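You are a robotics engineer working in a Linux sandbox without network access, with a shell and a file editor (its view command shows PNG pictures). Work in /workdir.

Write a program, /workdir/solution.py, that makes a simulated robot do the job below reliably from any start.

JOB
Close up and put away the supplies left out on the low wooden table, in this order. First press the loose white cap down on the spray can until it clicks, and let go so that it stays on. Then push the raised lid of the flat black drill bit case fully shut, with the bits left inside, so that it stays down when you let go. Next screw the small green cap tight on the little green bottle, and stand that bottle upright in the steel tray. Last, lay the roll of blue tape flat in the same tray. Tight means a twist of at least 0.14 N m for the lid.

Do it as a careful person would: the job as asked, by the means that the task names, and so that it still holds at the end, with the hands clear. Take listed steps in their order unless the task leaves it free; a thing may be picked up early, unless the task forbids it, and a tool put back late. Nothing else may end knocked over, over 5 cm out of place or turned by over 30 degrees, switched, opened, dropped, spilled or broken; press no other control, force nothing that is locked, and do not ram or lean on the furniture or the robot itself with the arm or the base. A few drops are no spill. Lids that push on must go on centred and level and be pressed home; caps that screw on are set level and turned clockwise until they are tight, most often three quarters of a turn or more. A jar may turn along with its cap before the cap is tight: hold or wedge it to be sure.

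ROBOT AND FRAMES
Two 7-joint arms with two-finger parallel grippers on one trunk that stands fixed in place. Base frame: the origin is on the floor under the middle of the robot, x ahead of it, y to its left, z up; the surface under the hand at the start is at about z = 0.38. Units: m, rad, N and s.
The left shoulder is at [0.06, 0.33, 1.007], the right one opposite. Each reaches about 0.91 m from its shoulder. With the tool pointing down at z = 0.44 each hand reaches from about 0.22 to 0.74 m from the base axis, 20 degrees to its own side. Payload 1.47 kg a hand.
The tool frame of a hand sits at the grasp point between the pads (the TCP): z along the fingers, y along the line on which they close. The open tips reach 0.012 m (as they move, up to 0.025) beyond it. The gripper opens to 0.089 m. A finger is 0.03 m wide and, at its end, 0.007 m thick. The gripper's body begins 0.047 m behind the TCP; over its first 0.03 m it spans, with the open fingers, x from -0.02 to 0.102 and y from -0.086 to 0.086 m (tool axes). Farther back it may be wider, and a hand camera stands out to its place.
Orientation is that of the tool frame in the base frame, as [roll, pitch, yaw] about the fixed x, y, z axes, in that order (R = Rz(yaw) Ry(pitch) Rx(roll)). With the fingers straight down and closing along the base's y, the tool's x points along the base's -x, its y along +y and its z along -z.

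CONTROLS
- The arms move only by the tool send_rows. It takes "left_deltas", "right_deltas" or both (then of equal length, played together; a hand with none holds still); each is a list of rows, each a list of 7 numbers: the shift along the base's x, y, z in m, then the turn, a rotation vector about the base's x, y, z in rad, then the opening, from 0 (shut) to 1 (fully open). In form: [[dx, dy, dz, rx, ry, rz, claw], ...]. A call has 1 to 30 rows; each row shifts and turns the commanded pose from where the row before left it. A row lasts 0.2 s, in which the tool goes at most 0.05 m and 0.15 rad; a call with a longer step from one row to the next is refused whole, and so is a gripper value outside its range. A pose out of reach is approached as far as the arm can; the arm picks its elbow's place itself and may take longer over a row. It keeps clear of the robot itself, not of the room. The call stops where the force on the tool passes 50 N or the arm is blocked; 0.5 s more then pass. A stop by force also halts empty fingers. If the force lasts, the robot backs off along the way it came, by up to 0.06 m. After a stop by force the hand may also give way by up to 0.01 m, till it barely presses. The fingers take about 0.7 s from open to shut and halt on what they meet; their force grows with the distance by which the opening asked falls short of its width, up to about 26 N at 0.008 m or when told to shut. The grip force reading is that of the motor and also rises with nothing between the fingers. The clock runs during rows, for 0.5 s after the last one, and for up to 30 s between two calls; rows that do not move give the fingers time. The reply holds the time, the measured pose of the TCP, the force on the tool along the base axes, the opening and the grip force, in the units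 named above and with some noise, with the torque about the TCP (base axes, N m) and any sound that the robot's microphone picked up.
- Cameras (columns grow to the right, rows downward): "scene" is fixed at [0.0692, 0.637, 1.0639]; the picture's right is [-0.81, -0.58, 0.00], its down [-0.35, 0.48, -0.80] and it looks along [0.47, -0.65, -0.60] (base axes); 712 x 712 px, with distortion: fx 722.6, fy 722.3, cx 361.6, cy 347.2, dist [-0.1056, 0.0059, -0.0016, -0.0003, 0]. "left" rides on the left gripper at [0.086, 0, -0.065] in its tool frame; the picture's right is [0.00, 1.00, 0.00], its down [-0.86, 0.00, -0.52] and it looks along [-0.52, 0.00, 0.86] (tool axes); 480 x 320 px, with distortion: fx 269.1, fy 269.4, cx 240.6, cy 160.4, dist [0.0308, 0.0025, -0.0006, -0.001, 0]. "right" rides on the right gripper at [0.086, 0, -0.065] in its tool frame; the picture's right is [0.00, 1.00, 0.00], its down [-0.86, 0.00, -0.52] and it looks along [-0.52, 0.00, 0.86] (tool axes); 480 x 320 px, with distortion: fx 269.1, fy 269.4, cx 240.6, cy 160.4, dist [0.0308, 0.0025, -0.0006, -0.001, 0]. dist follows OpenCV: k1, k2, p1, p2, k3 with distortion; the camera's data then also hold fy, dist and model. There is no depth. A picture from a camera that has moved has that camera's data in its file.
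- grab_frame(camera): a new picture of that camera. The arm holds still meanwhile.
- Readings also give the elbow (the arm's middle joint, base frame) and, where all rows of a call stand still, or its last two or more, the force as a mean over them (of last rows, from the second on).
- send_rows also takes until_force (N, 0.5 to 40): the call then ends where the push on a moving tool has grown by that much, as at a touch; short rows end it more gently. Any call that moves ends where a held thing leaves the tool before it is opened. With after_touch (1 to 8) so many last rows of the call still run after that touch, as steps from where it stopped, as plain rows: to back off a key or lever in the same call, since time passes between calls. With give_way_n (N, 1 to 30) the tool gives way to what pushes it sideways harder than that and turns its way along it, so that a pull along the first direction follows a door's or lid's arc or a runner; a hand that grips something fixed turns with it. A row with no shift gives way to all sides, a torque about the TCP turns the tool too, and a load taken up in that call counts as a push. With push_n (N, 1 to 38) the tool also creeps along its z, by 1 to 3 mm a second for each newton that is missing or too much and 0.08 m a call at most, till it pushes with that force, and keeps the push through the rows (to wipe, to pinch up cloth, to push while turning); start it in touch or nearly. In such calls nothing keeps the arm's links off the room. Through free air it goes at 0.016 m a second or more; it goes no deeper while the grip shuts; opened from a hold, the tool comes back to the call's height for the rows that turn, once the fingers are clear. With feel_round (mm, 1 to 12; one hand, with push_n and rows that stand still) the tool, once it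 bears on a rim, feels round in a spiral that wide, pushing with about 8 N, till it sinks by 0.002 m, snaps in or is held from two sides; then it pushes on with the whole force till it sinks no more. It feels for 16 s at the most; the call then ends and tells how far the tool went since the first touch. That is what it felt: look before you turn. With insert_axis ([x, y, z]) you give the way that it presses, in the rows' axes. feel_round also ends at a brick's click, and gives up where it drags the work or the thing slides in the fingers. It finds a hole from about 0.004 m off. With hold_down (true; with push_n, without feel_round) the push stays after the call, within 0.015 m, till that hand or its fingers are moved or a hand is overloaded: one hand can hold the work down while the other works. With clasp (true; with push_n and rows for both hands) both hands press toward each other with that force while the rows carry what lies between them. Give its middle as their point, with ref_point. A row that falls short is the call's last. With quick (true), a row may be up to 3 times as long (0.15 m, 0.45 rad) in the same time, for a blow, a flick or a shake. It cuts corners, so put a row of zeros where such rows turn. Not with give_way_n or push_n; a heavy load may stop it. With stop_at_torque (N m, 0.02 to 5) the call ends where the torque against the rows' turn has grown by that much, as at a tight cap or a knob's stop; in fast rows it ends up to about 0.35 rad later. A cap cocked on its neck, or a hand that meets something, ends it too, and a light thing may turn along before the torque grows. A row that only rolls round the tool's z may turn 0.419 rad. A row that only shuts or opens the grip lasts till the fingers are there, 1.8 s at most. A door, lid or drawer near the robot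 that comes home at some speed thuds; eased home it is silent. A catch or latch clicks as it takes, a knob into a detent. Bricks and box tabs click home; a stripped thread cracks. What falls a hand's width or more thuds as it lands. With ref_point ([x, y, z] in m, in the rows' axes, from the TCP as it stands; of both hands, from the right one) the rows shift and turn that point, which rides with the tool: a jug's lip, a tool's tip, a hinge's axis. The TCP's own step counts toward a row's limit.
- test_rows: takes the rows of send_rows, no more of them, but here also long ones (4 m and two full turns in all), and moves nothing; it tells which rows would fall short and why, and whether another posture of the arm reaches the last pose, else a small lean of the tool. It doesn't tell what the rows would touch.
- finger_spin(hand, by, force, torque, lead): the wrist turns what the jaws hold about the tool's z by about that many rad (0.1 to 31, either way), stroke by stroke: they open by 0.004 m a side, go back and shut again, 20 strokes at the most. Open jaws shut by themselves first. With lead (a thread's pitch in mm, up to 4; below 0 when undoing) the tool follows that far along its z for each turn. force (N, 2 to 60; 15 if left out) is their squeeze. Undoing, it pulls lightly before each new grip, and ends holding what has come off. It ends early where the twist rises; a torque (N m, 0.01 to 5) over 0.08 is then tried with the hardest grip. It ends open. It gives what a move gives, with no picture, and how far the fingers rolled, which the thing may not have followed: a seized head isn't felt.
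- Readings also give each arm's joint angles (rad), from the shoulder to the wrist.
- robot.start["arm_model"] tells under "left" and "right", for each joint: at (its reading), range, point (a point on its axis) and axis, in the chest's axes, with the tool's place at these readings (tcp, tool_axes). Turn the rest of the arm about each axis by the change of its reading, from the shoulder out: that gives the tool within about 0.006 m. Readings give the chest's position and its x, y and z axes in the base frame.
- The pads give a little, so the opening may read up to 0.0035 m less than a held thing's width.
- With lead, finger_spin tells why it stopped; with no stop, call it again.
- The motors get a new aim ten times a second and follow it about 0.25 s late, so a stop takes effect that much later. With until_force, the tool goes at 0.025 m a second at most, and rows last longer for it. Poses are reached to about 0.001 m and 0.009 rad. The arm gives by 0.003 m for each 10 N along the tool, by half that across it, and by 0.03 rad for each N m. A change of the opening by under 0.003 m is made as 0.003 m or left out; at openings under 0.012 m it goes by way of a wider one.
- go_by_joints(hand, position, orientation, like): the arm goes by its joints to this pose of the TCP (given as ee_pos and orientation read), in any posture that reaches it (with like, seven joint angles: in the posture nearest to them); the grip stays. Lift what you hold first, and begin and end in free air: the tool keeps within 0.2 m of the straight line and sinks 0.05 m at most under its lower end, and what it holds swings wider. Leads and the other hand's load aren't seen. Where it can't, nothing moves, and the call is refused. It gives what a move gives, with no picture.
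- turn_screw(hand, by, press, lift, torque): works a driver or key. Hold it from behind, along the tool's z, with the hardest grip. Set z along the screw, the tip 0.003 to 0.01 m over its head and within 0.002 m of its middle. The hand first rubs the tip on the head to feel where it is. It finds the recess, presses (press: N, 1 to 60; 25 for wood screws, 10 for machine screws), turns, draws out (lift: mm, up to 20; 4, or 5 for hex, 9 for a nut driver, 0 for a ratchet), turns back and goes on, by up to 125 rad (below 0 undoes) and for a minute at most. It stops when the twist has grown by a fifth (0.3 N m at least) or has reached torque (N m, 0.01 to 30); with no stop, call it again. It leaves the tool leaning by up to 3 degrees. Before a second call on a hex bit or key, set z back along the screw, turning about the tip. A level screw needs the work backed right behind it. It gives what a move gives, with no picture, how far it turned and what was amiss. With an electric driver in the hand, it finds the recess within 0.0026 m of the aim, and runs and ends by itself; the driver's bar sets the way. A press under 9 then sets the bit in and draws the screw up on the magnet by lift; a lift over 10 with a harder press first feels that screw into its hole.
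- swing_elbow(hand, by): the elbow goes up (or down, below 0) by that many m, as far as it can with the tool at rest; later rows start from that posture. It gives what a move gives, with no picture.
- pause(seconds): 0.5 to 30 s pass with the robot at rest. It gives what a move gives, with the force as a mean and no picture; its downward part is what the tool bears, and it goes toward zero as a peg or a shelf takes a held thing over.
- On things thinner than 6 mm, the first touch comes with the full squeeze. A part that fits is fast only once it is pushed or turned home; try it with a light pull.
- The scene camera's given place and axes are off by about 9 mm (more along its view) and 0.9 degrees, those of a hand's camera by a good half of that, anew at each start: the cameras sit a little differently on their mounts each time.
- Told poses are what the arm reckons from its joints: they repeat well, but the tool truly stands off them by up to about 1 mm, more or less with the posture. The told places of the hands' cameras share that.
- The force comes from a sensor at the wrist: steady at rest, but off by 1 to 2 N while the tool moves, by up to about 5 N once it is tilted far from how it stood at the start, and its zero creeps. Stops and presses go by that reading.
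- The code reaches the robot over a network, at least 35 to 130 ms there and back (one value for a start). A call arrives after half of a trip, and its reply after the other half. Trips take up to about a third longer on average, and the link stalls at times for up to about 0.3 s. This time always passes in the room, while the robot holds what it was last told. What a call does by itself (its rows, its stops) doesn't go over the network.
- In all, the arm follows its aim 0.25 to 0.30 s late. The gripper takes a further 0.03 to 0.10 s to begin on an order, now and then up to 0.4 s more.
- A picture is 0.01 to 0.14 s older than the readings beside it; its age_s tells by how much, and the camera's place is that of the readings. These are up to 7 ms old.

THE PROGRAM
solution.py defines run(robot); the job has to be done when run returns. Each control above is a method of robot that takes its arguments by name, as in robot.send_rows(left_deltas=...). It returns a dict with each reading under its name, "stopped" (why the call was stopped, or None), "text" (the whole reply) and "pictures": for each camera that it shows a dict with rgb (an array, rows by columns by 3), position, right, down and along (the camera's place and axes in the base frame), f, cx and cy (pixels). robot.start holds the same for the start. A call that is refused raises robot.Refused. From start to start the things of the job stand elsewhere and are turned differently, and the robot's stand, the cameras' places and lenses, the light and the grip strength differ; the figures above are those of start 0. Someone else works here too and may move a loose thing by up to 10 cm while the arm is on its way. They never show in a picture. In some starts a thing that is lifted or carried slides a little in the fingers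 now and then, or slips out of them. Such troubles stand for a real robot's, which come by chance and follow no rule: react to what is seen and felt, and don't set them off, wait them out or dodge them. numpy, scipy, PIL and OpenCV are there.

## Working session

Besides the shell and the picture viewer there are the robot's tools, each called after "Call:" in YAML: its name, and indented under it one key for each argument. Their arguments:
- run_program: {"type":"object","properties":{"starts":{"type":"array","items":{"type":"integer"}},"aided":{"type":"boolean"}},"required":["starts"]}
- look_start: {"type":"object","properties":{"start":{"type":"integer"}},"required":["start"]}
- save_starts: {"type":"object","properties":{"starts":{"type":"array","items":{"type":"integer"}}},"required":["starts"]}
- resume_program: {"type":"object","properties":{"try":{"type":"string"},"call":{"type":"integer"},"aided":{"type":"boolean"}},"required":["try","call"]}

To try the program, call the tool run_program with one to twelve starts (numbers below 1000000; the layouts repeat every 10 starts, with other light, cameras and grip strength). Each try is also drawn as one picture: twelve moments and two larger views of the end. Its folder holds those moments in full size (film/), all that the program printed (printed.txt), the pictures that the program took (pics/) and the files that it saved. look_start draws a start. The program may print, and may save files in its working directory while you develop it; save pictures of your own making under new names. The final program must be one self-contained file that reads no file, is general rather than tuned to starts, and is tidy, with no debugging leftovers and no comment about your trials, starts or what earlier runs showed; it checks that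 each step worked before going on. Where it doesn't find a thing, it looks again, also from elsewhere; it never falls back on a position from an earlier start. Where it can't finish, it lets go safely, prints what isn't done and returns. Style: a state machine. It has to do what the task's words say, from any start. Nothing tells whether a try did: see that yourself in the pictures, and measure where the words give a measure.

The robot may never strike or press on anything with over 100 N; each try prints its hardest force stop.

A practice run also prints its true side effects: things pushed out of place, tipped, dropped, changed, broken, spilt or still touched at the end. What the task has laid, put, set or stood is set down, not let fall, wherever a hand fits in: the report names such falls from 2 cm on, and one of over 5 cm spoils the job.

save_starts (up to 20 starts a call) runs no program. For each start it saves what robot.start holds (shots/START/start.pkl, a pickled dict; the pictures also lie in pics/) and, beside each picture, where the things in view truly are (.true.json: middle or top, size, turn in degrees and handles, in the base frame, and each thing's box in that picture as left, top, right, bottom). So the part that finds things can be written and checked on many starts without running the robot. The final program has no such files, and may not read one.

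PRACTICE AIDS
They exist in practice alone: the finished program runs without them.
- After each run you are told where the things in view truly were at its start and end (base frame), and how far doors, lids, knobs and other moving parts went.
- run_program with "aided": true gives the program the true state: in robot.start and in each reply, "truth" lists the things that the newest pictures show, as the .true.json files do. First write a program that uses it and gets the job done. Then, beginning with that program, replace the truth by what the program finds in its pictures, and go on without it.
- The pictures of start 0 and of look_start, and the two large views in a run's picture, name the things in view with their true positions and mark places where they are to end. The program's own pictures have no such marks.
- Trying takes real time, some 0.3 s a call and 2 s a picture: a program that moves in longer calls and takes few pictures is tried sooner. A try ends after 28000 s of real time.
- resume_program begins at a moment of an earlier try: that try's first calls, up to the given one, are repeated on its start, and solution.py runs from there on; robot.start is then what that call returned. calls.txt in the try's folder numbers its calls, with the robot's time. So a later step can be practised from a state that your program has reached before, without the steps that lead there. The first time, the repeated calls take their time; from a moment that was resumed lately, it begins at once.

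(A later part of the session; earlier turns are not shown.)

Call:
run_program:
  starts: [150,151,152,153,154,155,156,157,158,159,160,161]

```text
start 150: the program ran to its end; ended at 446 s after 311 calls; force stops 0; side effects: none; picture: runs/045_start150/film.png
truly, at the start (base frame, m): spray can middle [0.383, -0.396, 0.469], turned 67.0 degrees; drill bit case lid middle [0.545, 0.01, 0.428], turned to 100.0 degrees (shut 0.0, open 120.0); empty oil bottle middle [0.7, 0.169, 0.444], turned -156.0 degrees; bolt dish top [0.311, 0.009, 0.384], turned -5.0 degrees; insulating tape middle [0.409, 0.137, 0.389], turned -175.0 degrees; lid middle [0.57, 0.25, 0.388], turned -90.0 degrees; lid middle [0.28, -0.17, 0.406], turned -90.0 degrees; job sheet middle [0.556, 0.135, 0.381], its own corners [[0.511, 0.214, 0.38], [0.466, 0.119, 0.381], [0.6, 0.057, 0.38], [0.645, 0.152, 0.38]], 100% lying open; drill bit case middle [0.51, 0.01, 0.39], turned -90.0 degrees; drill bit middle [0.524, 0.01, 0.387], turned -90.0 degrees; drill bit middle [0.51, 0.015, 0.387], turned -90.0 degrees; drill bit middle [0.496, 0.02, 0.387], turned -90.0 degrees
truly, at the end (base frame, m): spray can middle [0.383, -0.396, 0.469], turned 67.0 degrees; drill bit case lid middle [0.511, 0.008, 0.403], turned to -0.0 degrees (shut 0.0, open 120.0); empty oil bottle middle [0.266, 0.002, 0.448], turned -165.0 degrees; bolt dish top [0.311, 0.009, 0.384], turned -5.0 degrees; insulating tape middle [0.336, 0.001, 0.393], turned -140.0 degrees; lid middle [0.383, -0.396, 0.553], turned -99.0 degrees; lid middle [0.266, 0.002, 0.508], turned -167.0 degrees
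truly, parts that move: drill bit case lid turns from 0 (shut) to 120 (open) degrees: 100 at the start, -0 to 100 on the way, -0 at the end
survey
fetch white cap
fit white cap
shut case
stage bottle
fetch green cap
hold bottle
seat green cap
tighten
stow bottle
stow tape
check
the job is done

start 151: the program ran to its end; ended at 417 s after 312 calls; force stops 0; side effects: none; picture: runs/045_start151/film.png
truly, at the start (base frame, m): spray can middle [0.518, -0.203, 0.469], turned -45.0 degrees; drill bit case lid middle [0.545, 0.01, 0.428], turned to 100.0 degrees (shut 0.0, open 120.0); empty oil bottle middle [0.678, -0.028, 0.444], turned 129.0 degrees; bolt dish top [0.311, -0.003, 0.384], turned 83.0 degrees; insulating tape middle [0.43, 0.12, 0.389], turned -90.0 degrees; lid middle [0.57, 0.25, 0.388], turned -90.0 degrees; job sheet middle [0.556, 0.135, 0.381], its own corners [[0.511, 0.214, 0.38], [0.466, 0.119, 0.381], [0.6, 0.057, 0.38], [0.645, 0.152, 0.38]], 100% lying open; drill bit middle [0.496, 0.02, 0.387], turned -90.0 degrees; drill bit middle [0.51, 0.015, 0.387], turned -90.0 degrees; drill bit middle [0.524, 0.01, 0.387], turned -90.0 degrees; lid middle [0.28, -0.17, 0.406], turned -90.0 degrees; drill bit case middle [0.51, 0.01, 0.39], turned -90.0 degrees; box bolt middle [0.265, -0.038, 0.39], turned 48.0 degrees; parts tray middle [0.311, -0.003, 0.392], turned 83.0 degrees; box bolt middle [0.271, 0.011, 0.39], turned 48.0 degrees
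truly, at the end (base frame, m): spray can middle [0.518, -0.202, 0.469], turned -45.0 degrees; drill bit case lid middle [0.511, 0.008, 0.403], turned to -0.0 degrees (shut 0.0, open 120.0); empty oil bottle middle [0.317, -0.05, 0.448], turned 131.0 degrees; bolt dish top [0.311, -0.003, 0.384], turned 83.0 degrees; insulating tape middle [0.317, 0.027, 0.393], turned 156.0 degrees; lid middle [0.518, -0.202, 0.553], turned 9.0 degrees; seat lock hook middle [0.35, 0.64, 0.724], slid to -0.0 (shut 0.0, open 0.012); lid middle [0.317, -0.05, 0.508], turned -135.0 degrees
truly, parts that move: drill bit case lid turns from 0 (shut) to 120 (open) degrees: 100 at the start, -0 to 100 on the way, -0 at the end; seat lock hook slides from 0 (shut) to 12 (open) mm: -0 at the start, -0 to -0 on the way, -0 at the end
survey
fetch white cap
fit white cap
shut case
stage bottle
fetch green cap
hold bottle
seat green cap
tighten
stow bottle
stow tape
check
the job is done

start 152: the program ran to its end; ended at 410 s after 316 calls; force stops 0; side effects: none; picture: runs/045_start152/film.png
truly, at the start (base frame, m): spray can middle [0.37, -0.26, 0.469], turned -153.0 degrees; drill bit case lid middle [0.595, 0.06, 0.428], turned to 100.0 degrees (shut 0.0, open 120.0); empty oil bottle middle [0.72, 0.187, 0.444], turned -28.0 degrees; bolt dish top [0.405, 0.012, 0.384], turned -177.0 degrees; insulating tape middle [0.432, 0.17, 0.389], turned 88.0 degrees; lid middle [0.33, -0.12, 0.406], turned -90.0 degrees; box bolt middle [0.447, -0.027, 0.39], turned 147.0 degrees; box bolt middle [0.397, -0.03, 0.39], turned 148.0 degrees; drill bit middle [0.546, 0.07, 0.387], turned -90.0 degrees; parts tray middle [0.405, 0.012, 0.392], turned -177.0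 degrees; drill bit middle [0.56, 0.065, 0.387], turned -90.0 degrees; job sheet middle [0.606, 0.185, 0.381], its own corners [[0.561, 0.264, 0.38], [0.516, 0.169, 0.381], [0.651, 0.107, 0.38], [0.695, 0.202, 0.38]], 100% lying open; drill bit case middle [0.56, 0.06, 0.39], turned -90.0 degrees; drill bit middle [0.574, 0.06, 0.387], turned -90.0 degrees; lid middle [0.62, 0.3, 0.388], turned -90.0 degrees
truly, at the end (base frame, m): spray can middle [0.37, -0.26, 0.469], turned -153.0 degrees; drill bit case lid middle [0.562, 0.057, 0.403], turned to -0.0 degrees (shut 0.0, open 120.0); empty oil bottle middle [0.448, 0.023, 0.448], turned -36.0 degrees; bolt dish top [0.405, 0.012, 0.384], turned -177.0 degrees; insulating tape middle [0.37, 0.011, 0.393], turned 19.0 degrees; lid middle [0.37, -0.26, 0.553], turned -89.0 degrees; seat lock hook middle [0.4, 0.69, 0.724], slid to -0.0 (shut 0.0, open 0.012)
truly, parts that move: drill bit case lid turns from 0 (shut) to 120 (open) degrees: 100 at the start, -0 to 100 on the way, -0 at the end; seat lock hook slides from 0 (shut) to 12 (open) mm: -0 at the start, -0 to -0 on the way, -0 at the end
survey
fetch white cap
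fit white cap
shut case
stage bottle
fetch green cap
hold bottle
seat green cap
tighten
stow bottle
stow tape
check
the job is done

start 153: the program ran to its end; ended at 439 s after 315 calls; force stops 0; side effects: none; picture: runs/045_start153/film.png
truly, at the start (base frame, m): spray can middle [0.337, -0.251, 0.469], turned 43.0 degrees; drill bit case lid middle [0.545, 0.11, 0.428], turned to 100.0 degrees (shut 0.0, open 120.0); empty oil bottle middle [0.709, 0.258, 0.444], turned 143.0 degrees; bolt dish top [0.417, -0.084, 0.384], turned -74.0 degrees; insulating tape middle [0.43, 0.22, 0.389], turned -90.0 degrees; job sheet middle [0.556, 0.235, 0.381], its own corners [[0.511, 0.314, 0.38], [0.466, 0.219, 0.381], [0.601, 0.157, 0.38], [0.645, 0.252, 0.38]], 100% lying open; lid middle [0.57, 0.35, 0.388], turned -90.0 degrees; drill bit middle [0.496, 0.12, 0.387], turned -90.0 degrees; box bolt middle [0.459, -0.082, 0.39], turned -109.0 degrees; drill bit middle [0.51, 0.115, 0.387], turned -90.0 degrees; drill bit middle [0.524, 0.11, 0.387], turned -90.0 degrees; drill bit case middle [0.51, 0.11, 0.39], turned -90.0 degrees; box bolt middle [0.445, -0.034, 0.39], turned -109.0 degrees; parts tray middle [0.417, -0.084, 0.392], turned -74.0 degrees; lid middle [0.28, -0.07, 0.406], turned -90.0 degrees
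truly, at the end (base frame, m): spray can middle [0.337, -0.249, 0.469], turned 43.0 degrees; drill bit case lid middle [0.511, 0.109, 0.403], turned to -0.0 degrees (shut 0.0, open 120.0); empty oil bottle middle [0.396, -0.045, 0.448], turned 150.0 degrees; bolt dish top [0.417, -0.084, 0.384], turned -74.0 degrees; insulating tape middle [0.413, -0.109, 0.393], turned 21.0 degrees; lid middle [0.337, -0.249, 0.553], turned -89.0 degrees; lid middle [0.396, -0.045, 0.508], turned -121.0 degrees; seat lock hook middle [0.35, 0.74, 0.724], slid to -0.0 (shut 0.0, open 0.012); parts tray middle [0.417, -0.084, 0.392], turned -74.0 degrees; box bolt middle [0.459, -0.082, 0.39], turned -109.0 degrees; box bolt middle [0.445, -0.034, 0.39], turned -109.0 degrees
truly, parts that move: drill bit case lid turns from 0 (shut) to 120 (open) degrees: 100 at the start, -0 to 100 on the way, -0 at the end; seat lock hook slides from 0 (shut) to 12 (open) mm: -0 at the start, -0 to -0 on the way, -0 at the end
survey
fetch white cap
fit white cap
shut case
stage bottle
fetch green cap
hold bottle
seat green cap
tighten
stow bottle
stow tape
check
the job is done

start 154: the program ran to its end; ended at 442 s after 318 calls; force stops 0; side effects: none; picture: runs/045_start154/film.png
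truly, at the start (base frame, m): spray can middle [0.568, -0.135, 0.469], turned -37.0 degrees; drill bit case lid middle [0.545, 0.06, 0.428], turned to 100.0 degrees (shut 0.0, open 120.0); empty oil bottle middle [0.656, 0.106, 0.444], turned -82.0 degrees; bolt dish top [0.346, 0.022, 0.384], turned -79.0 degrees; insulating tape middle [0.43, 0.17, 0.389], turned -90.0 degrees; lid middle [0.57, 0.3, 0.388], turned -90.0 degrees; job sheet middle [0.556, 0.186, 0.381], its own corners [[0.511, 0.264, 0.38], [0.466, 0.169, 0.381], [0.6, 0.107, 0.38], [0.645, 0.202, 0.38]], 100% lying open; drill bit middle [0.496, 0.07, 0.387], turned -90.0 degrees; drill bit middle [0.51, 0.065, 0.387], turned -90.0 degrees; drill bit middle [0.524, 0.06, 0.387], turned -90.0 degrees; drill bit case middle [0.51, 0.06, 0.39], turned -90.0 degrees; box bolt middle [0.379, 0.07, 0.39], turned -114.0 degrees; lid middle [0.28, -0.12, 0.406], turned -90.0 degrees
truly, at the end (base frame, m): spray can middle [0.568, -0.135, 0.469], turned -37.0 degrees; drill bit case lid middle [0.511, 0.062, 0.403], turned to -0.0 degrees (shut 0.0, open 120.0); empty oil bottle middle [0.329, 0.062, 0.448], turned -80.0 degrees; bolt dish top [0.346, 0.022, 0.384], turned -79.0 degrees; insulating tape middle [0.354, -0.013, 0.393], turned 61.0 degrees; lid middle [0.568, -0.135, 0.553], turned -26.0 degrees; lid middle [0.329, 0.062, 0.508], turned 152.0 degrees
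truly, parts that move: drill bit case lid turns from 0 (shut) to 120 (open) degrees: 100 at the start, -0 to 100 on the way, -0 at the end
survey
fetch white cap
fit white cap
shut case
stage bottle
fetch green cap
hold bottle
seat green cap
tighten
stow bottle
stow tape
check
the job is done

start 155: the program ran to its end; ended at 445 s after 324 calls; force stops 0; side effects: none; picture: runs/045_start155/film.png
truly, at the start (base frame, m): spray can middle [0.597, -0.023, 0.469], turned -78.0 degrees; drill bit case lid middle [0.545, 0.06, 0.428], turned to 100.0 degrees (shut 0.0, open 120.0); empty oil bottle middle [0.656, 0.16, 0.444], turned 107.0 degrees; bolt dish top [0.356, 0.036, 0.384], turned 92.0 degrees; insulating tape middle [0.43, 0.17, 0.389], turned -90.0 degrees; seat lock hook middle [0.35, 0.69, 0.724], slid to -0.0 (shut 0.0, open 0.012); lid middle [0.28, -0.12, 0.406], turned -90.0 degrees; lid middle [0.57, 0.3, 0.388], turned -90.0 degrees; box bolt middle [0.317, -0.006, 0.39], turned 57.0 degrees; parts tray middle [0.356, 0.036, 0.392], turned 92.0 degrees; drill bit case middle [0.51, 0.06, 0.39], turned -90.0 degrees; box bolt middle [0.314, 0.044, 0.39], turned 57.0 degrees; drill bit middle [0.524, 0.06, 0.387], turned -90.0 degrees; drill bit middle [0.51, 0.065, 0.387], turned -90.0 degrees; drill bit middle [0.496, 0.07, 0.387], turned -90.0 degrees; job sheet middle [0.556, 0.185, 0.381], its own corners [[0.511, 0.264, 0.38], [0.466, 0.169, 0.381], [0.601, 0.107, 0.38], [0.645, 0.202, 0.38]], 100% lying open
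truly, at the end (base frame, m): spray can middle [0.598, -0.022, 0.469], turned -78.0 degrees; drill bit case lid middle [0.51, 0.059, 0.403], turned to -0.0 degrees (shut 0.0, open 120.0); empty oil bottle middle [0.369, -0.008, 0.448], turned -14.0 degrees; bolt dish top [0.356, 0.036, 0.384], turned 92.0 degrees; insulating tape middle [0.356, 0.069, 0.393], turned 52.0 degrees; seat lock hook middle [0.35, 0.69, 0.724], slid to -0.0 (shut 0.0, open 0.012); lid middle [0.369, -0.008, 0.508], turned -82.0 degrees; lid middle [0.598, -0.022, 0.553], turned 25.0 degrees
truly, parts that move: drill bit case lid turns from 0 (shut) to 120 (open) degrees: 100 at the start, -0 to 100 on the way, -0 at the end; seat lock hook slides from 0 (shut) to 12 (open) mm: -0 at the start, -0 to -0 on the way, -0 at the end
survey
fetch white cap
fit white cap
shut case
stage bottle
fetch green cap
hold bottle
seat green cap
tighten
stow bottle
stow tape
check
the job is done

start 156: the program ran to its end; ended at 430 s after 316 calls; force stops 0; side effects: none; picture: runs/045_start156/film.png
truly, at the start (base frame, m): spray can middle [0.498, -0.139, 0.469], turned 89.0 degrees; drill bit case lid middle [0.545, 0.01, 0.428], turned to 100.0 degrees (shut 0.0, open 120.0); empty oil bottle middle [0.685, 0.08, 0.444], turned 95.0 degrees; bolt dish top [0.29, -0.02, 0.384], turned -91.0 degrees; insulating tape middle [0.419, 0.006, 0.389], turned -74.0 degrees; lid middle [0.28, -0.17, 0.406], turned -90.0 degrees; lid middle [0.57, 0.25, 0.388], turned -90.0 degrees; drill bit case middle [0.51, 0.01, 0.39], turned -90.0 degrees; box bolt middle [0.331, -0.03, 0.39], turned -126.0 degrees; drill bit middle [0.524, 0.01, 0.387], turned -90.0 degrees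; drill bit middle [0.51, 0.015, 0.387], turned -90.0 degrees; drill bit middle [0.496, 0.02, 0.387], turned -90.0 degrees; job sheet middle [0.556, 0.135, 0.381], its own corners [[0.511, 0.214, 0.38], [0.466, 0.119, 0.381], [0.6, 0.057, 0.38], [0.645, 0.152, 0.38]], 100% lying open; box bolt middle [0.332, 0.02, 0.39], turned -126.0 degrees; parts tray middle [0.29, -0.02, 0.392], turned -91.0 degrees
truly, at the end (base frame, m): spray can middle [0.498, -0.139, 0.469], turned 89.0 degrees; drill bit case lid middle [0.511, 0.008, 0.403], turned to -0.0 degrees (shut 0.0, open 120.0); empty oil bottle middle [0.283, 0.023, 0.448], turned 94.0 degrees; bolt dish top [0.29, -0.02, 0.384], turned -91.0 degrees; insulating tape middle [0.285, -0.053, 0.393], turned 160.0 degrees; seat lock hook middle [0.35, 0.64, 0.724], slid to -0.0 (shut 0.0, open 0.012); lid middle [0.498, -0.139, 0.553], turned -83.0 degrees; lid middle [0.283, 0.023, 0.508], turned -169.0 degrees; fuel cap middle [0.35, 0.788, 0.714], turned -90.0 degrees
truly, parts that move: drill bit case lid turns from 0 (shut) to 120 (open) degrees: 100 at the start, -0 to 100 on the way, -0 at the end; seat lock hook slides from 0 (shut) to 12 (open) mm: -0 at the start, -0 to -0 on the way, -0 at the end
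survey
fetch white cap
fit white cap
shut case
stage bottle
fetch green cap
hold bottle
seat green cap
tighten
stow bottle
stow tape
check
the job is done

start 157: the program ran to its end; ended at 434 s after 311 calls; force stops 0; side effects: none; picture: runs/045_start157/film.png
truly, at the start (base frame, m): spray can middle [0.46, -0.164, 0.469], turned -158.0 degrees; drill bit case lid middle [0.545, 0.11, 0.428], turned to 100.0 degrees (shut 0.0, open 120.0); empty oil bottle middle [0.726, 0.166, 0.444], turned -2.0 degrees; bolt dish top [0.374, 0.085, 0.384], turned 81.0 degrees; insulating tape middle [0.43, 0.22, 0.389], turned -90.0 degrees; lid middle [0.57, 0.35, 0.388], turned -90.0 degrees; lid middle [0.28, -0.07, 0.406], turned -90.0 degrees; job sheet middle [0.556, 0.235, 0.381], its own corners [[0.511, 0.314, 0.38], [0.466, 0.219, 0.381], [0.601, 0.157, 0.38], [0.645, 0.252, 0.38]], 100% lying open
truly, at the end (base frame, m): spray can middle [0.46, -0.165, 0.469], turned -158.0 degrees; drill bit case lid middle [0.512, 0.109, 0.403], turned to -0.0 degrees (shut 0.0, open 120.0); empty oil bottle middle [0.378, 0.041, 0.448], turned -35.0 degrees; bolt dish top [0.374, 0.085, 0.384], turned 81.0 degrees; insulating tape middle [0.379, 0.121, 0.393], turned 38.0 degrees; lid middle [0.46, -0.165, 0.553], turned 12.0 degrees; lid middle [0.378, 0.041, 0.508], turned -143.0 degrees
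truly, parts that move: drill bit case lid turns from 0 (shut) to 120 (open) degrees: 100 at the start, -0 to 100 on the way, -0 at the end
survey
fetch white cap
fit white cap
shut case
stage bottle
fetch green cap
hold bottle
seat green cap
tighten
stow bottle
stow tape
check
the job is done

start 158: the program ran to its end; ended at 401 s after 304 calls; force stops 0; side effects: none; picture: runs/045_start158/film.png
truly, at the start (base frame, m): spray can middle [0.598, -0.285, 0.469], turned -28.0 degrees; drill bit case lid middle [0.545, -0.19, 0.428], turned to 100.0 degrees (shut 0.0, open 120.0); empty oil bottle middle [0.726, -0.116, 0.444], turned 1.0 degrees; bolt dish top [0.361, -0.234, 0.384], turned 147.0 degrees; insulating tape middle [0.395, -0.079, 0.389], turned -21.0 degrees; lid middle [0.28, -0.37, 0.406], turned -90.0 degrees; box bolt middle [0.372, -0.291, 0.39], turned 112.0 degrees; box bolt middle [0.331, -0.263, 0.39], turned 112.0 degrees; parts tray middle [0.361, -0.234, 0.392], turned 147.0 degrees; lid middle [0.57, 0.05, 0.388], turned -90.0 degrees; drill bit case middle [0.51, -0.19, 0.39], turned -90.0 degrees; drill bit middle [0.524, -0.19, 0.387], turned -90.0 degrees; drill bit middle [0.51, -0.185, 0.387], turned -90.0 degrees; drill bit middle [0.496, -0.18, 0.387], turned -90.0 degrees; job sheet middle [0.556, -0.064, 0.381], its own corners [[0.511, 0.014, 0.38], [0.466, -0.081, 0.381], [0.6, -0.143, 0.38], [0.645, -0.048, 0.38]], 100% lying open
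truly, at the end (base frame, m): spray can middle [0.598, -0.285, 0.469], turned -28.0 degrees; drill bit case lid middle [0.51, -0.19, 0.403], turned to -0.0 degrees (shut 0.0, open 120.0); empty oil bottle middle [0.402, -0.251, 0.448], turned -23.0 degrees; bolt dish top [0.361, -0.234, 0.384], turned 147.0 degrees; insulating tape middle [0.331, -0.215, 0.393], turned -4.0 degrees; lid middle [0.402, -0.251, 0.508], turned -142.0 degrees; lid middle [0.598, -0.285, 0.553], turned 45.0 degrees; box bolt middle [0.372, -0.291, 0.39], turned 112.0 degrees; box bolt middle [0.331, -0.263, 0.39], turned 112.0 degrees; parts tray middle [0.361, -0.234, 0.392], turned 147.0 degrees
truly, parts that move: drill bit case lid turns from 0 (shut) to 120 (open) degrees: 100 at the start, -0 to 100 on the way, -0 at the end
survey
fetch white cap
fit white cap
shut case
stage bottle
fetch green cap
hold bottle
seat green cap
tighten
stow bottle
stow tape
check
the job is done

start 159: the program ran to its end; ended at 396 s after 309 calls; force stops 0; side effects: none; picture: runs/045_start159/film.png
truly, at the start (base frame, m): spray can middle [0.502, -0.241, 0.469], turned 53.0 degrees; drill bit case lid middle [0.545, 0.01, 0.428], turned to 100.0 degrees (shut 0.0, open 120.0); empty oil bottle middle [0.665, 0.084, 0.444], turned -69.0 degrees; bolt dish top [0.299, -0.017, 0.384], turned -21.0 degrees; insulating tape middle [0.43, 0.12, 0.389], turned -90.0 degrees; job sheet middle [0.556, 0.135, 0.381], its own corners [[0.511, 0.214, 0.38], [0.466, 0.119, 0.381], [0.6, 0.057, 0.38], [0.645, 0.152, 0.38]], 100% lying open; drill bit middle [0.496, 0.02, 0.387], turned -90.0 degrees; lid middle [0.57, 0.25, 0.388], turned -90.0 degrees; drill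 bit middle [0.51, 0.015, 0.387], turned -90.0 degrees; drill bit middle [0.524, 0.01, 0.387], turned -90.0 degrees; drill bit case middle [0.51, 0.01, 0.39], turned -90.0 degrees; box bolt middle [0.322, 0.018, 0.39], turned -56.0 degrees; box bolt middle [0.276, 0.036, 0.39], turned -56.0 degrees; lid middle [0.28, -0.17, 0.406], turned -90.0 degrees; parts tray middle [0.299, -0.017, 0.392], turned -21.0 degrees
truly, at the end (base frame, m): spray can middle [0.499, -0.24, 0.469], turned 54.0 degrees; drill bit case lid middle [0.51, 0.009, 0.403], turned to -0.0 degrees (shut 0.0, open 120.0); empty oil bottle middle [0.256, -0.01, 0.448], turned 67.0 degrees; bolt dish top [0.299, -0.017, 0.384], turned -21.0 degrees; insulating tape middle [0.331, -0.03, 0.393], turned -90.0 degrees; lid middle [0.499, -0.24, 0.553], turned 23.0 degrees; lid middle [0.256, -0.01, 0.508], turned -12.0 degrees
truly, parts that move: drill bit case lid turns from 0 (shut) to 120 (open) degrees: 100 at the start, -0 to 100 on the way, -0 at the end
survey
fetch white cap
fit white cap
shut case
stage bottle
fetch green cap
hold bottle
seat green cap
tighten
stow bottle
stow tape
check
the job is done

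start 160: the program ran to its end; ended at 460 s after 317 calls; force stops 0; side effects: none; picture: runs/045_start160/film.png
truly, at the start (base frame, m): spray can middle [0.383, -0.396, 0.469], turned 67.0 degrees; drill bit case lid middle [0.545, 0.01, 0.428], turned to 100.0 degrees (shut 0.0, open 120.0); empty oil bottle middle [0.7, 0.169, 0.444], turned -156.0 degrees; bolt dish top [0.311, 0.009, 0.384], turned -5.0 degrees; insulating tape middle [0.409, 0.137, 0.389], turned -175.0 degrees; lid middle [0.28, -0.17, 0.406], turned -90.0 degrees; drill bit case middle [0.51, 0.01, 0.39], turned -90.0 degrees; drill bit middle [0.524, 0.01, 0.387], turned -90.0 degrees; drill bit middle [0.51, 0.015, 0.387], turned -90.0 degrees; drill bit middle [0.496, 0.02, 0.387], turned -90.0 degrees; parts tray middle [0.311, 0.009, 0.392], turned -5.0 degrees; box bolt middle [0.324, 0.049, 0.39], turned -40.0 degrees; lid middle [0.57, 0.25, 0.388], turned -90.0 degrees; job sheet middle [0.556, 0.135, 0.381], its own corners [[0.511, 0.214, 0.38], [0.466, 0.119, 0.381], [0.6, 0.057, 0.38], [0.645, 0.152, 0.38]], 100% lying open; box bolt middle [0.274, 0.051, 0.39], turned 31.0 degrees
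truly, at the end (base frame, m): spray can middle [0.383, -0.396, 0.469], turned 67.0 degrees; drill bit case lid middle [0.512, 0.008, 0.403], turned to -0.0 degrees (shut 0.0, open 120.0); empty oil bottle middle [0.265, 0.002, 0.448], turned -167.0 degrees; bolt dish top [0.311, 0.009, 0.384], turned -5.0 degrees; insulating tape middle [0.333, 0.002, 0.393], turned -158.0 degrees; lid middle [0.383, -0.396, 0.553], turned 13.0 degrees; lid middle [0.265, 0.002, 0.508], turned -167.0 degrees
truly, parts that move: drill bit case lid turns from 0 (shut) to 120 (open) degrees: 100 at the start, -0 to 100 on the way, -0 at the end
survey
fetch white cap
fit white cap
shut case
stage bottle
fetch green cap
hold bottle
seat green cap
tighten
stow bottle
stow tape
check
the job is done

start 161: the program ran to its end; ended at 411 s after 316 calls; force stops 0; side effects: none; picture: runs/045_start161/film.png
truly, at the start (base frame, m): spray can middle [0.518, -0.203, 0.469], turned -45.0 degrees; drill bit case lid middle [0.545, 0.01, 0.428], turned to 100.0 degrees (shut 0.0, open 120.0); empty oil bottle middle [0.678, -0.028, 0.444], turned 129.0 degrees; bolt dish top [0.311, -0.003, 0.384], turned 83.0 degrees; insulating tape middle [0.43, 0.12, 0.389], turned -90.0 degrees; lid middle [0.57, 0.25, 0.388], turned -90.0 degrees; job sheet middle [0.556, 0.135, 0.381], its own corners [[0.511, 0.214, 0.38], [0.466, 0.119, 0.381], [0.6, 0.057, 0.38], [0.645, 0.152, 0.38]], 100% lying open; drill bit middle [0.496, 0.02, 0.387], turned -90.0 degrees; lid middle [0.28, -0.17, 0.406], turned -90.0 degrees; drill bit middle [0.51, 0.015, 0.387], turned -90.0 degrees; drill bit case middle [0.51, 0.01, 0.39], turned -90.0 degrees; drill bit middle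 [0.524, 0.01, 0.387], turned -90.0 degrees
truly, at the end (base frame, m): spray can middle [0.517, -0.202, 0.469], turned -45.0 degrees; drill bit case lid middle [0.511, 0.009, 0.403], turned to -0.0 degrees (shut 0.0, open 120.0); empty oil bottle middle [0.316, -0.048, 0.448], turned 129.0 degrees; bolt dish top [0.311, -0.003, 0.384], turned 83.0 degrees; insulating tape middle [0.315, 0.029, 0.393], turned -14.0 degrees; lid middle [0.517, -0.202, 0.553], turned 13.0 degrees; seat lock hook middle [0.35, 0.64, 0.724], slid to -0.0 (shut 0.0, open 0.012); lid middle [0.316, -0.048, 0.508], turned -137.0 degrees; fuel cap middle [0.35, 0.788, 0.714], turned -90.0 degrees
truly, parts that move: drill bit case lid turns from 0 (shut) to 120 (open) degrees: 100 at the start, -0 to 100 on the way, -0 at the end; seat lock hook slides from 0 (shut) to 12 (open) mm: -0 at the start, -0 to -0 on the way, -0 at the end
survey
fetch white cap
fit white cap
shut case
stage bottle
fetch green cap
hold bottle
seat green cap
tighten
stow bottle
stow tape
check
the job is done
```

View /workdir/runs/045_start153/film.png

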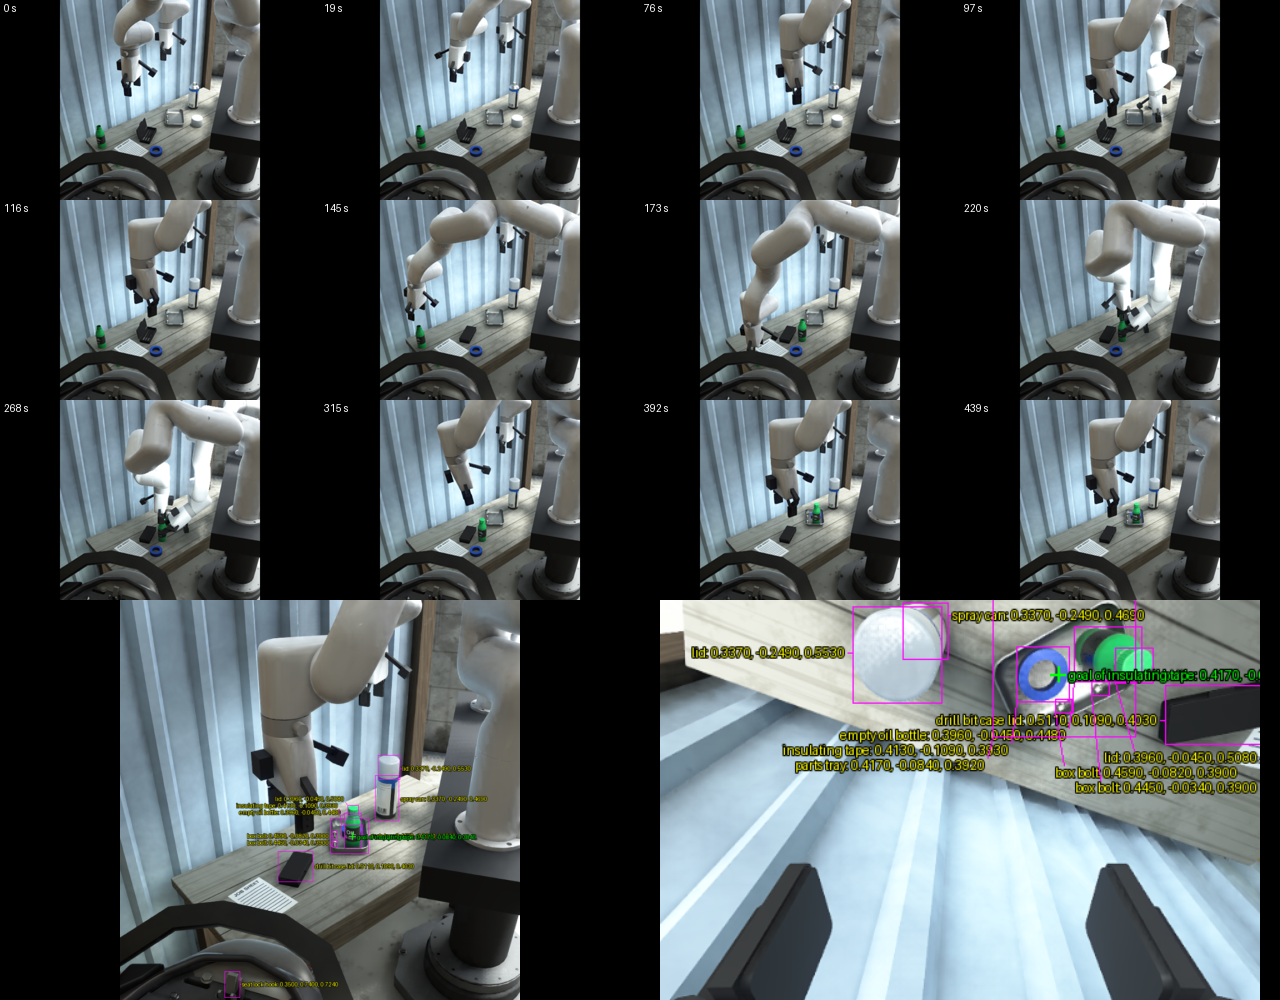

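```bash
cp /workdir/solution.py /workdir/dev/final_045.py; ls /workdir/runs/045_start153; tail -30 /workdir/runs/045_start153/calls.txt | cut -c1-200; grep -n -i "click\|snap" /workdir/runs/045_start153/* 2>/dev/null | cut -c1-200 | head
```

```text
calls.txt
film
film.png
pics
printed.txt
solution.py
286 402.9 s send_rows
287 403.0 s grab_frame
288 403.1 s test_rows
289 407.3 s send_rows
290 407.4 s grab_frame
291 407.5 s test_rows
292 411.5 s send_rows
293 411.6 s grab_frame
294 411.7 s test_rows
295 417.1 s send_rows
296 418.2 s go_by_joints
297 419.0 s send_rows
298 419.1 s test_rows
299 420.5 s send_rows
300 420.6 s test_rows
301 422.2 s send_rows
302 422.3 s grab_frame
303 422.4 s test_rows
304 424.6 s send_rows
305 424.7 s grab_frame
306 424.9 s test_rows
307 428.9 s send_rows
308 429.0 s grab_frame
309 429.1 s test_rows
310 434.5 s send_rows
311 435.9 s send_rows
312 437.0 s go_by_joints
313 437.8 s send_rows
314 437.9 s test_rows
315 439.3 s send_rows
/workdir/runs/045_start153/solution.py:838:    def snapped(self):
/workdir/runs/045_start153/solution.py:839:        """Whether the last call was heard to snap something home."""
/workdir/runs/045_start153/solution.py:840:        return any(word in self.reply['text'] for word in ('snap', 'click'))
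/workdir/runs/045_start153/solution.py:1145:        self.clicked = self.shut = self.tight = False
/workdir/runs/045_start153/solution.py:1169:                 (self.clicked, State.PRESS_WHITE_CAP, 'the white cap is not pressed home'),
/workdir/runs/045_start153/solution.py:1505:        self.clicked = self.press(arm, 17.0, 0.014)
/workdir/runs/045_start153/solution.py:1510:            self.clicked = False
/workdir/runs/045_start153/solution.py:1515:        """Presses down by steps till it snaps or the force is reached, and eases off. Returns whether it snapped."""
/workdir/runs/045_start153/solution.py:1517:        while not self.link.snapped and start - arm.aim[2] < depth and arm.read('contact_force')[2] - rest < force:
/workdir/runs/045_start153/solution.py:1519:        snapped = self.link.snapped
```

```bash
cd /workdir/dev; cat ed.py; cat parts/z_mix.py; cat parts/z_dev.py; grep -n "#DEV" parts/*.py | cut -c1-220; cat mk1.sh mk.sh; wc -l mock.py
```

```text
class F:
    def __init__(s,n): s.p='/workdir/dev/parts/'+n; s.s=open(s.p).read()
    def rep(s,a,b):
        assert s.s.count(a)==1,(s.s.count(a),a); s.s=s.s.replace(a,b); open(s.p,'w').write(s.s)
    def span(s,a,b,new):
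        i=s.s.index(a); j=s.s.index(b,i) if b else len(s.s); s.s=s.s[:i]+new+s.s[j:]; open(s.p,'w').write(s.s)


class Proxy:
    def __init__(s, robot, start): s.robot, s.start = robot, start
    def __getattr__(s, n): return getattr(s.robot, n)
def move_tray(job, rng, place):
    room, tray = job.room, job.things[TRAY]
    outline_ = grid([-.08, -.04, 0, .04, .08], [-.055, 0, .055], [0])
    side = -np.sign(room.bolts[0][0][1]) if len(room.bolts) else 1
    for _ in range(3000):
        at, turn = place(-.23, -.1, .19, .39), rng.uniform(-1.6, 1.6)
        if room.free_radius(at + outline_ @ turned(tray.yaw + turn).T, [TRAY]).min() < 0.012: continue
        way = [tray.at + (at - tray.at) * k + outline_ @ turned(tray.yaw + turn * k).T for k in np.linspace(0, 1, 8)]
        if room.free_radius(np.concatenate(way), [TRAY, CASE, TAPE, WHITE_CAP, GREEN_CAP]).min() < 0.02: continue
        options = []
        for arm in job.arms:
            for yaw in tray.yaw + np.pi * np.arange(-3, 4):
                a, b = (pose_of(p + turned(tray.yaw + t) @ [0, side * 0.0505, 0.033], yaw + t, 0.0) for p, t in ((tray.at, 0), (at, turn)))
                path = np.array([moved(a, up=.1), a, moved(a, up=.1), moved(b, up=.1), b, moved(b, up=.1)])
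                options += job.options(arm, path[None], 0.024, [TRAY])
        if min(o[0] for o in options) > 8: continue
        got = job.travel_to_best(options)
        if not got: continue
        arm, path = got
        arm.grip(0.024); arm.feel(path[1]); arm.grip(0.0); arm.go(path[2], path[3], moved(path[4], up=0.02)); arm.feel(moved(path[4], up=-0.002), force=3.0); arm.grip(0.02); arm.go(path[5]); arm.grip(FULL)
        job.things[TRAY] = replace(tray, at=at, yaw=tray.yaw + turn); print('  MIX tray', at, tray.yaw + turn)
        return
def mix(robot):
    job = Job(robot); job.look_round()
    rng = np.random.default_rng(int(robot.start['pictures']['scene']['rgb'].sum()))
    GRASP[CAN] = (0.14, 0.0)
    yaw, off = job.room.wall; n, t = heading(yaw), heading(yaw + np.pi / 2); case = job.things[CASE]; s0 = (case.at + 0.028 * heading(case.yaw)) @ t
    def place(s1, s2, d1, d2): return n * (off - rng.uniform(d1, d2)) + t * (s0 + rng.uniform(s1, s2)) + TABLE * UP
    for name, box in ((CAN, (-.43, -.03, .06, .21)), (BOTTLE, (.03, .23, .06, .17)), (TRAY, None), (TAPE, (-.08, .06, .29, .385))):
        try:
            if name == TRAY: move_tray(job, rng, place); continue
            for _ in range(300):
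                at = place(*box)
                if job.room.free_radius(at[None], [name])[0] > RADIUS[name] + 0.015 and min(apart(at, SHOULDER[s]) for s in SHOULDER) < 0.7 and apart(at, job.things[name].at) > 0.03:
                    if min(job.table_options(arm, grasp_of(name, tilt), at)[0][0] for arm in job.arms for tilt in (0, .3)) < 12:
                        job.set_on_table(job.take(name, lambda arm, load: job.table_options(arm, load, at), None, (0, .15, .3)), at); print('  MIX', name, at); break
        except Setback as e:
            print('  MIX failed', name, e); job.free_hands()
    job.unwind(*job.arms)
    for arm in job.arms: arm.go(moved(arm.aim, tilt=-arm.aim[4]))
    print('MIXED')
    return Proxy(robot, {**robot.start, **job.link.reply, 'arm_model': robot.start['arm_model']})
def run(robot):
    import sys; sys.stdout = open("log.txt", "w", buffering=1)
    Job(mix(robot)).run()


STD=('time','left_ee','left_ori','left_con','left_tor','left_ope','left_fin','left_joint ','left_elb','right_ee','right_ori','right_con','right_tor','right_ope','right_fin','right_joint ','right_elb','chest','left joints','right joints')
np.set_printoptions(precision=4, suppress=True, linewidth=200)
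def trace(link, control, a):
    l = link.reply; h = a.get('hand') or ('left' if 'left_deltas' in a else 'right')
    extra = [x[:150] for x in l['text'].split('\n') if not x.startswith(STD + ('stops so', 'left_mean', 'right_mean'))]
    R = Rotation.from_euler('xyz', l[h+'_orientation']).as_matrix()
    print('   ', h[0], l['time'], l[h+'_ee_pos'], 'yaw %.2f tilt %.2f' % (np.arctan2(-R[0,1], R[1,1]), np.arccos(-R[2,2])), 'F', l[h+'_contact_force'], 'Tz', l[h+'_torque'][2], 'o', l[h+'_opening'], 'q', np.round(l[h+'_joint angles'], 1).tolist(), *extra)
ONLY_SURVEY = False
import pickle
SHOTS, TRUE = [], {}
TNAMES = {'spray can': CAN, 'empty oil bottle': BOTTLE, 'insulating tape': TAPE, 'parts tray': TRAY}
def record(sight, arm, r):
    SHOTS.append(dict(cam=arm.side, pic=r['pictures'][arm.side], truth=r.get('truth'), pose=(arm.pose[:3], arm.axes), opening=float(arm.read('opening')), load=arm.load and arm.load.name, held=arm.load and vars(arm.load.held(arm)), tag='', mount=sight.mounts[arm.side].copy(), known={n: dict(vars(t)) for n, t in sight.things.items()}))
    pickle.dump(SHOTS[-1], open('shots.seq', 'ab'))
    print('    look', len(SHOTS) - 1)
    for t in r.get('truth') or []:
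        n = (WHITE_CAP if max(t['size']) > 0.04 else GREEN_CAP) if t['name'] == 'lid' else TNAMES.get(t['name'], t['name'])
        if n in RADIUS and n in TRUE and (apart(t['centre'], TRUE[n]['centre']) > 0.004 and not (arm.load and arm.load.name == n) or abs(t['tilt'] - TRUE[n]['tilt']) > 1): print('    truth', n, t['centre'], 'tilt', t['tilt'])
        TRUE[n] = t
def report(sight, views, best, scores, reach):
    t = TRUE.get(best.name)
    print('    SEE', best.name, 'reach', reach, best.at, 'yaw %.2f' % best.yaw * (best.name in (CASE, TRAY)), 'closed' * best.closed, np.round(scores, 2), '' if t is None else 'err %s' % np.round(1000 * (best.at - t['centre'])[:2], 1))
def report_load(sight, arm, view, seen):
    held = view.load; t = TRUE.get(held.name); R = turned(arm.pose[3])
    print('    HELD', held.name, *(['unseen'] if not seen else ['%.2f' % seen.score, np.round(1000 * (seen.at - held.at) @ R, 1), 'lean %.2f' % (seen.axis @ R[:, 0])]), '' if t is None else 'true %s tilt %s' % (np.round(1000 * (t['centre'] - held.at - UP * t['size'][2] / 2) @ R, 1), t['tilt']))
parts/b_camera.py:22:        self.rgb = rgb  #DEV
parts/b_camera.py:85:    print('    wall', best)  #DEV
parts/b_camera.py:137:        print('    calibrate', len(places), 'good %.0f' % weights.sum(), 'median %.2f' % np.median(np.linalg.norm(wanted - slopes @ errors, axis=1)))  #DEV
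parts/b_vision.py:41:    best.score = matcher.score(best)  #DEV
parts/b_vision.py:58:        record(self, arm, reply)  #DEV
parts/b_vision.py:100:        report(self, views, best, [matcher.score(best)] + [matcher.evidence(fit) / (abs(matcher.evidence(best)) + 1) for fit in fits if len(fits) > 1], reach)  #DEV
parts/b_vision.py:180:        print('    bolts', np.clip(excess, 0, None).sum(1), local[side, 0, np.flatnonzero(np.diff(found)).reshape(-1, 2) - [0, 1], 0].tolist())  #DEV
parts/b_vision.py:186:        report_load(self, arm, view, held)  #DEV
parts/c_motion.py:226:        trace(self, control, arguments)  #DEV
parts/c_motion.py:241:            print('      test refused', refusal)  #DEV
parts/c_motion.py:243:        if 'fall short' in text: print('      test:', text[:170].replace('\n', ' | '))  #DEV
parts/c_motion.py:384:            print('    take up', self.joints, joints)  #DEV
parts/d_job.py:175:                print('  setback (note) by joints')  #DEV
parts/d_job.py:193:            print('    try', arm.side, 'cost %.2f' % cost, path[-1])  #DEV
parts/d_job.py:213:            print('  setback (note) unwind', what)  #DEV
parts/d_job.py:237:            print('    MOVED', name, was.at, now.at)  #DEV
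parts/d_job.py:246:        if not there: print('  setback (note) no outlook')  #DEV
parts/d_job.py:309:                    print('      grasp', arm.side, tilt, 'cost %.2f' % cost, 'yaws', grasp[0, 3].round(2), delivery[0, 3].round(2), None if trail is None else (np.abs(trail[:, 5]).min().round(2), trail
parts/d_job.py:353:        print('    lowered', touched, 'height %.1f' % (1000 * (arm.foot[2] - point[2])))  #DEV
parts/d_job.py:393:            print('  setback (note) relay', name)  #DEV
parts/d_job.py:417:        if ONLY_SURVEY: return State.END  #DEV
parts/d_job.py:537:                print('    hold', rows[i], 'cost %.2f' % cost[i], 'rank', (cost < cost[i]).sum(), joints.round(1))  #DEV
parts/d_job.py:662:            print('    screwed %.2f twist %.2f holder %.2f' % (self.screwed, twist, self.right.read('torque')[2]))  #DEV
# mock on listed seeds
OMP_NUM_THREADS=1 python3 - "$@" <<'PY' 2>&1 | sed -E 's/ -?[0-9]+\.[0-9]+(r[0-9]+)?//g; s/setback \(note\) swing dev//; s/-?[0-9.]+,,\]//g' | cut -c1-260
import sys,subprocess
subprocess.run('python3 mock.py 0 0',shell=True)
import mock
from multiprocessing import Pool
with Pool(2) as p:
    for r in p.imap(mock.one,[int(x) for x in sys.argv[1:]]): print(r,flush=True)
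PY
# mock summary: only runs with something to report
OMP_NUM_THREADS=1 python3 mock.py $1 $2 > /tmp/mk_$1_$2.out 2>&1
grep -c DONE /tmp/mk_$1_$2.out
sed -E 's/ -?[0-9]+\.[0-9]+(r[0-9]+)?//g; s/setback \(note\) swing dev//; s/-?[0-9.]+,,\]//g' /tmp/mk_$1_$2.out | grep -E "FAIL|setback|Error" | cut -c1-220 | head -40
150 mock.py
```

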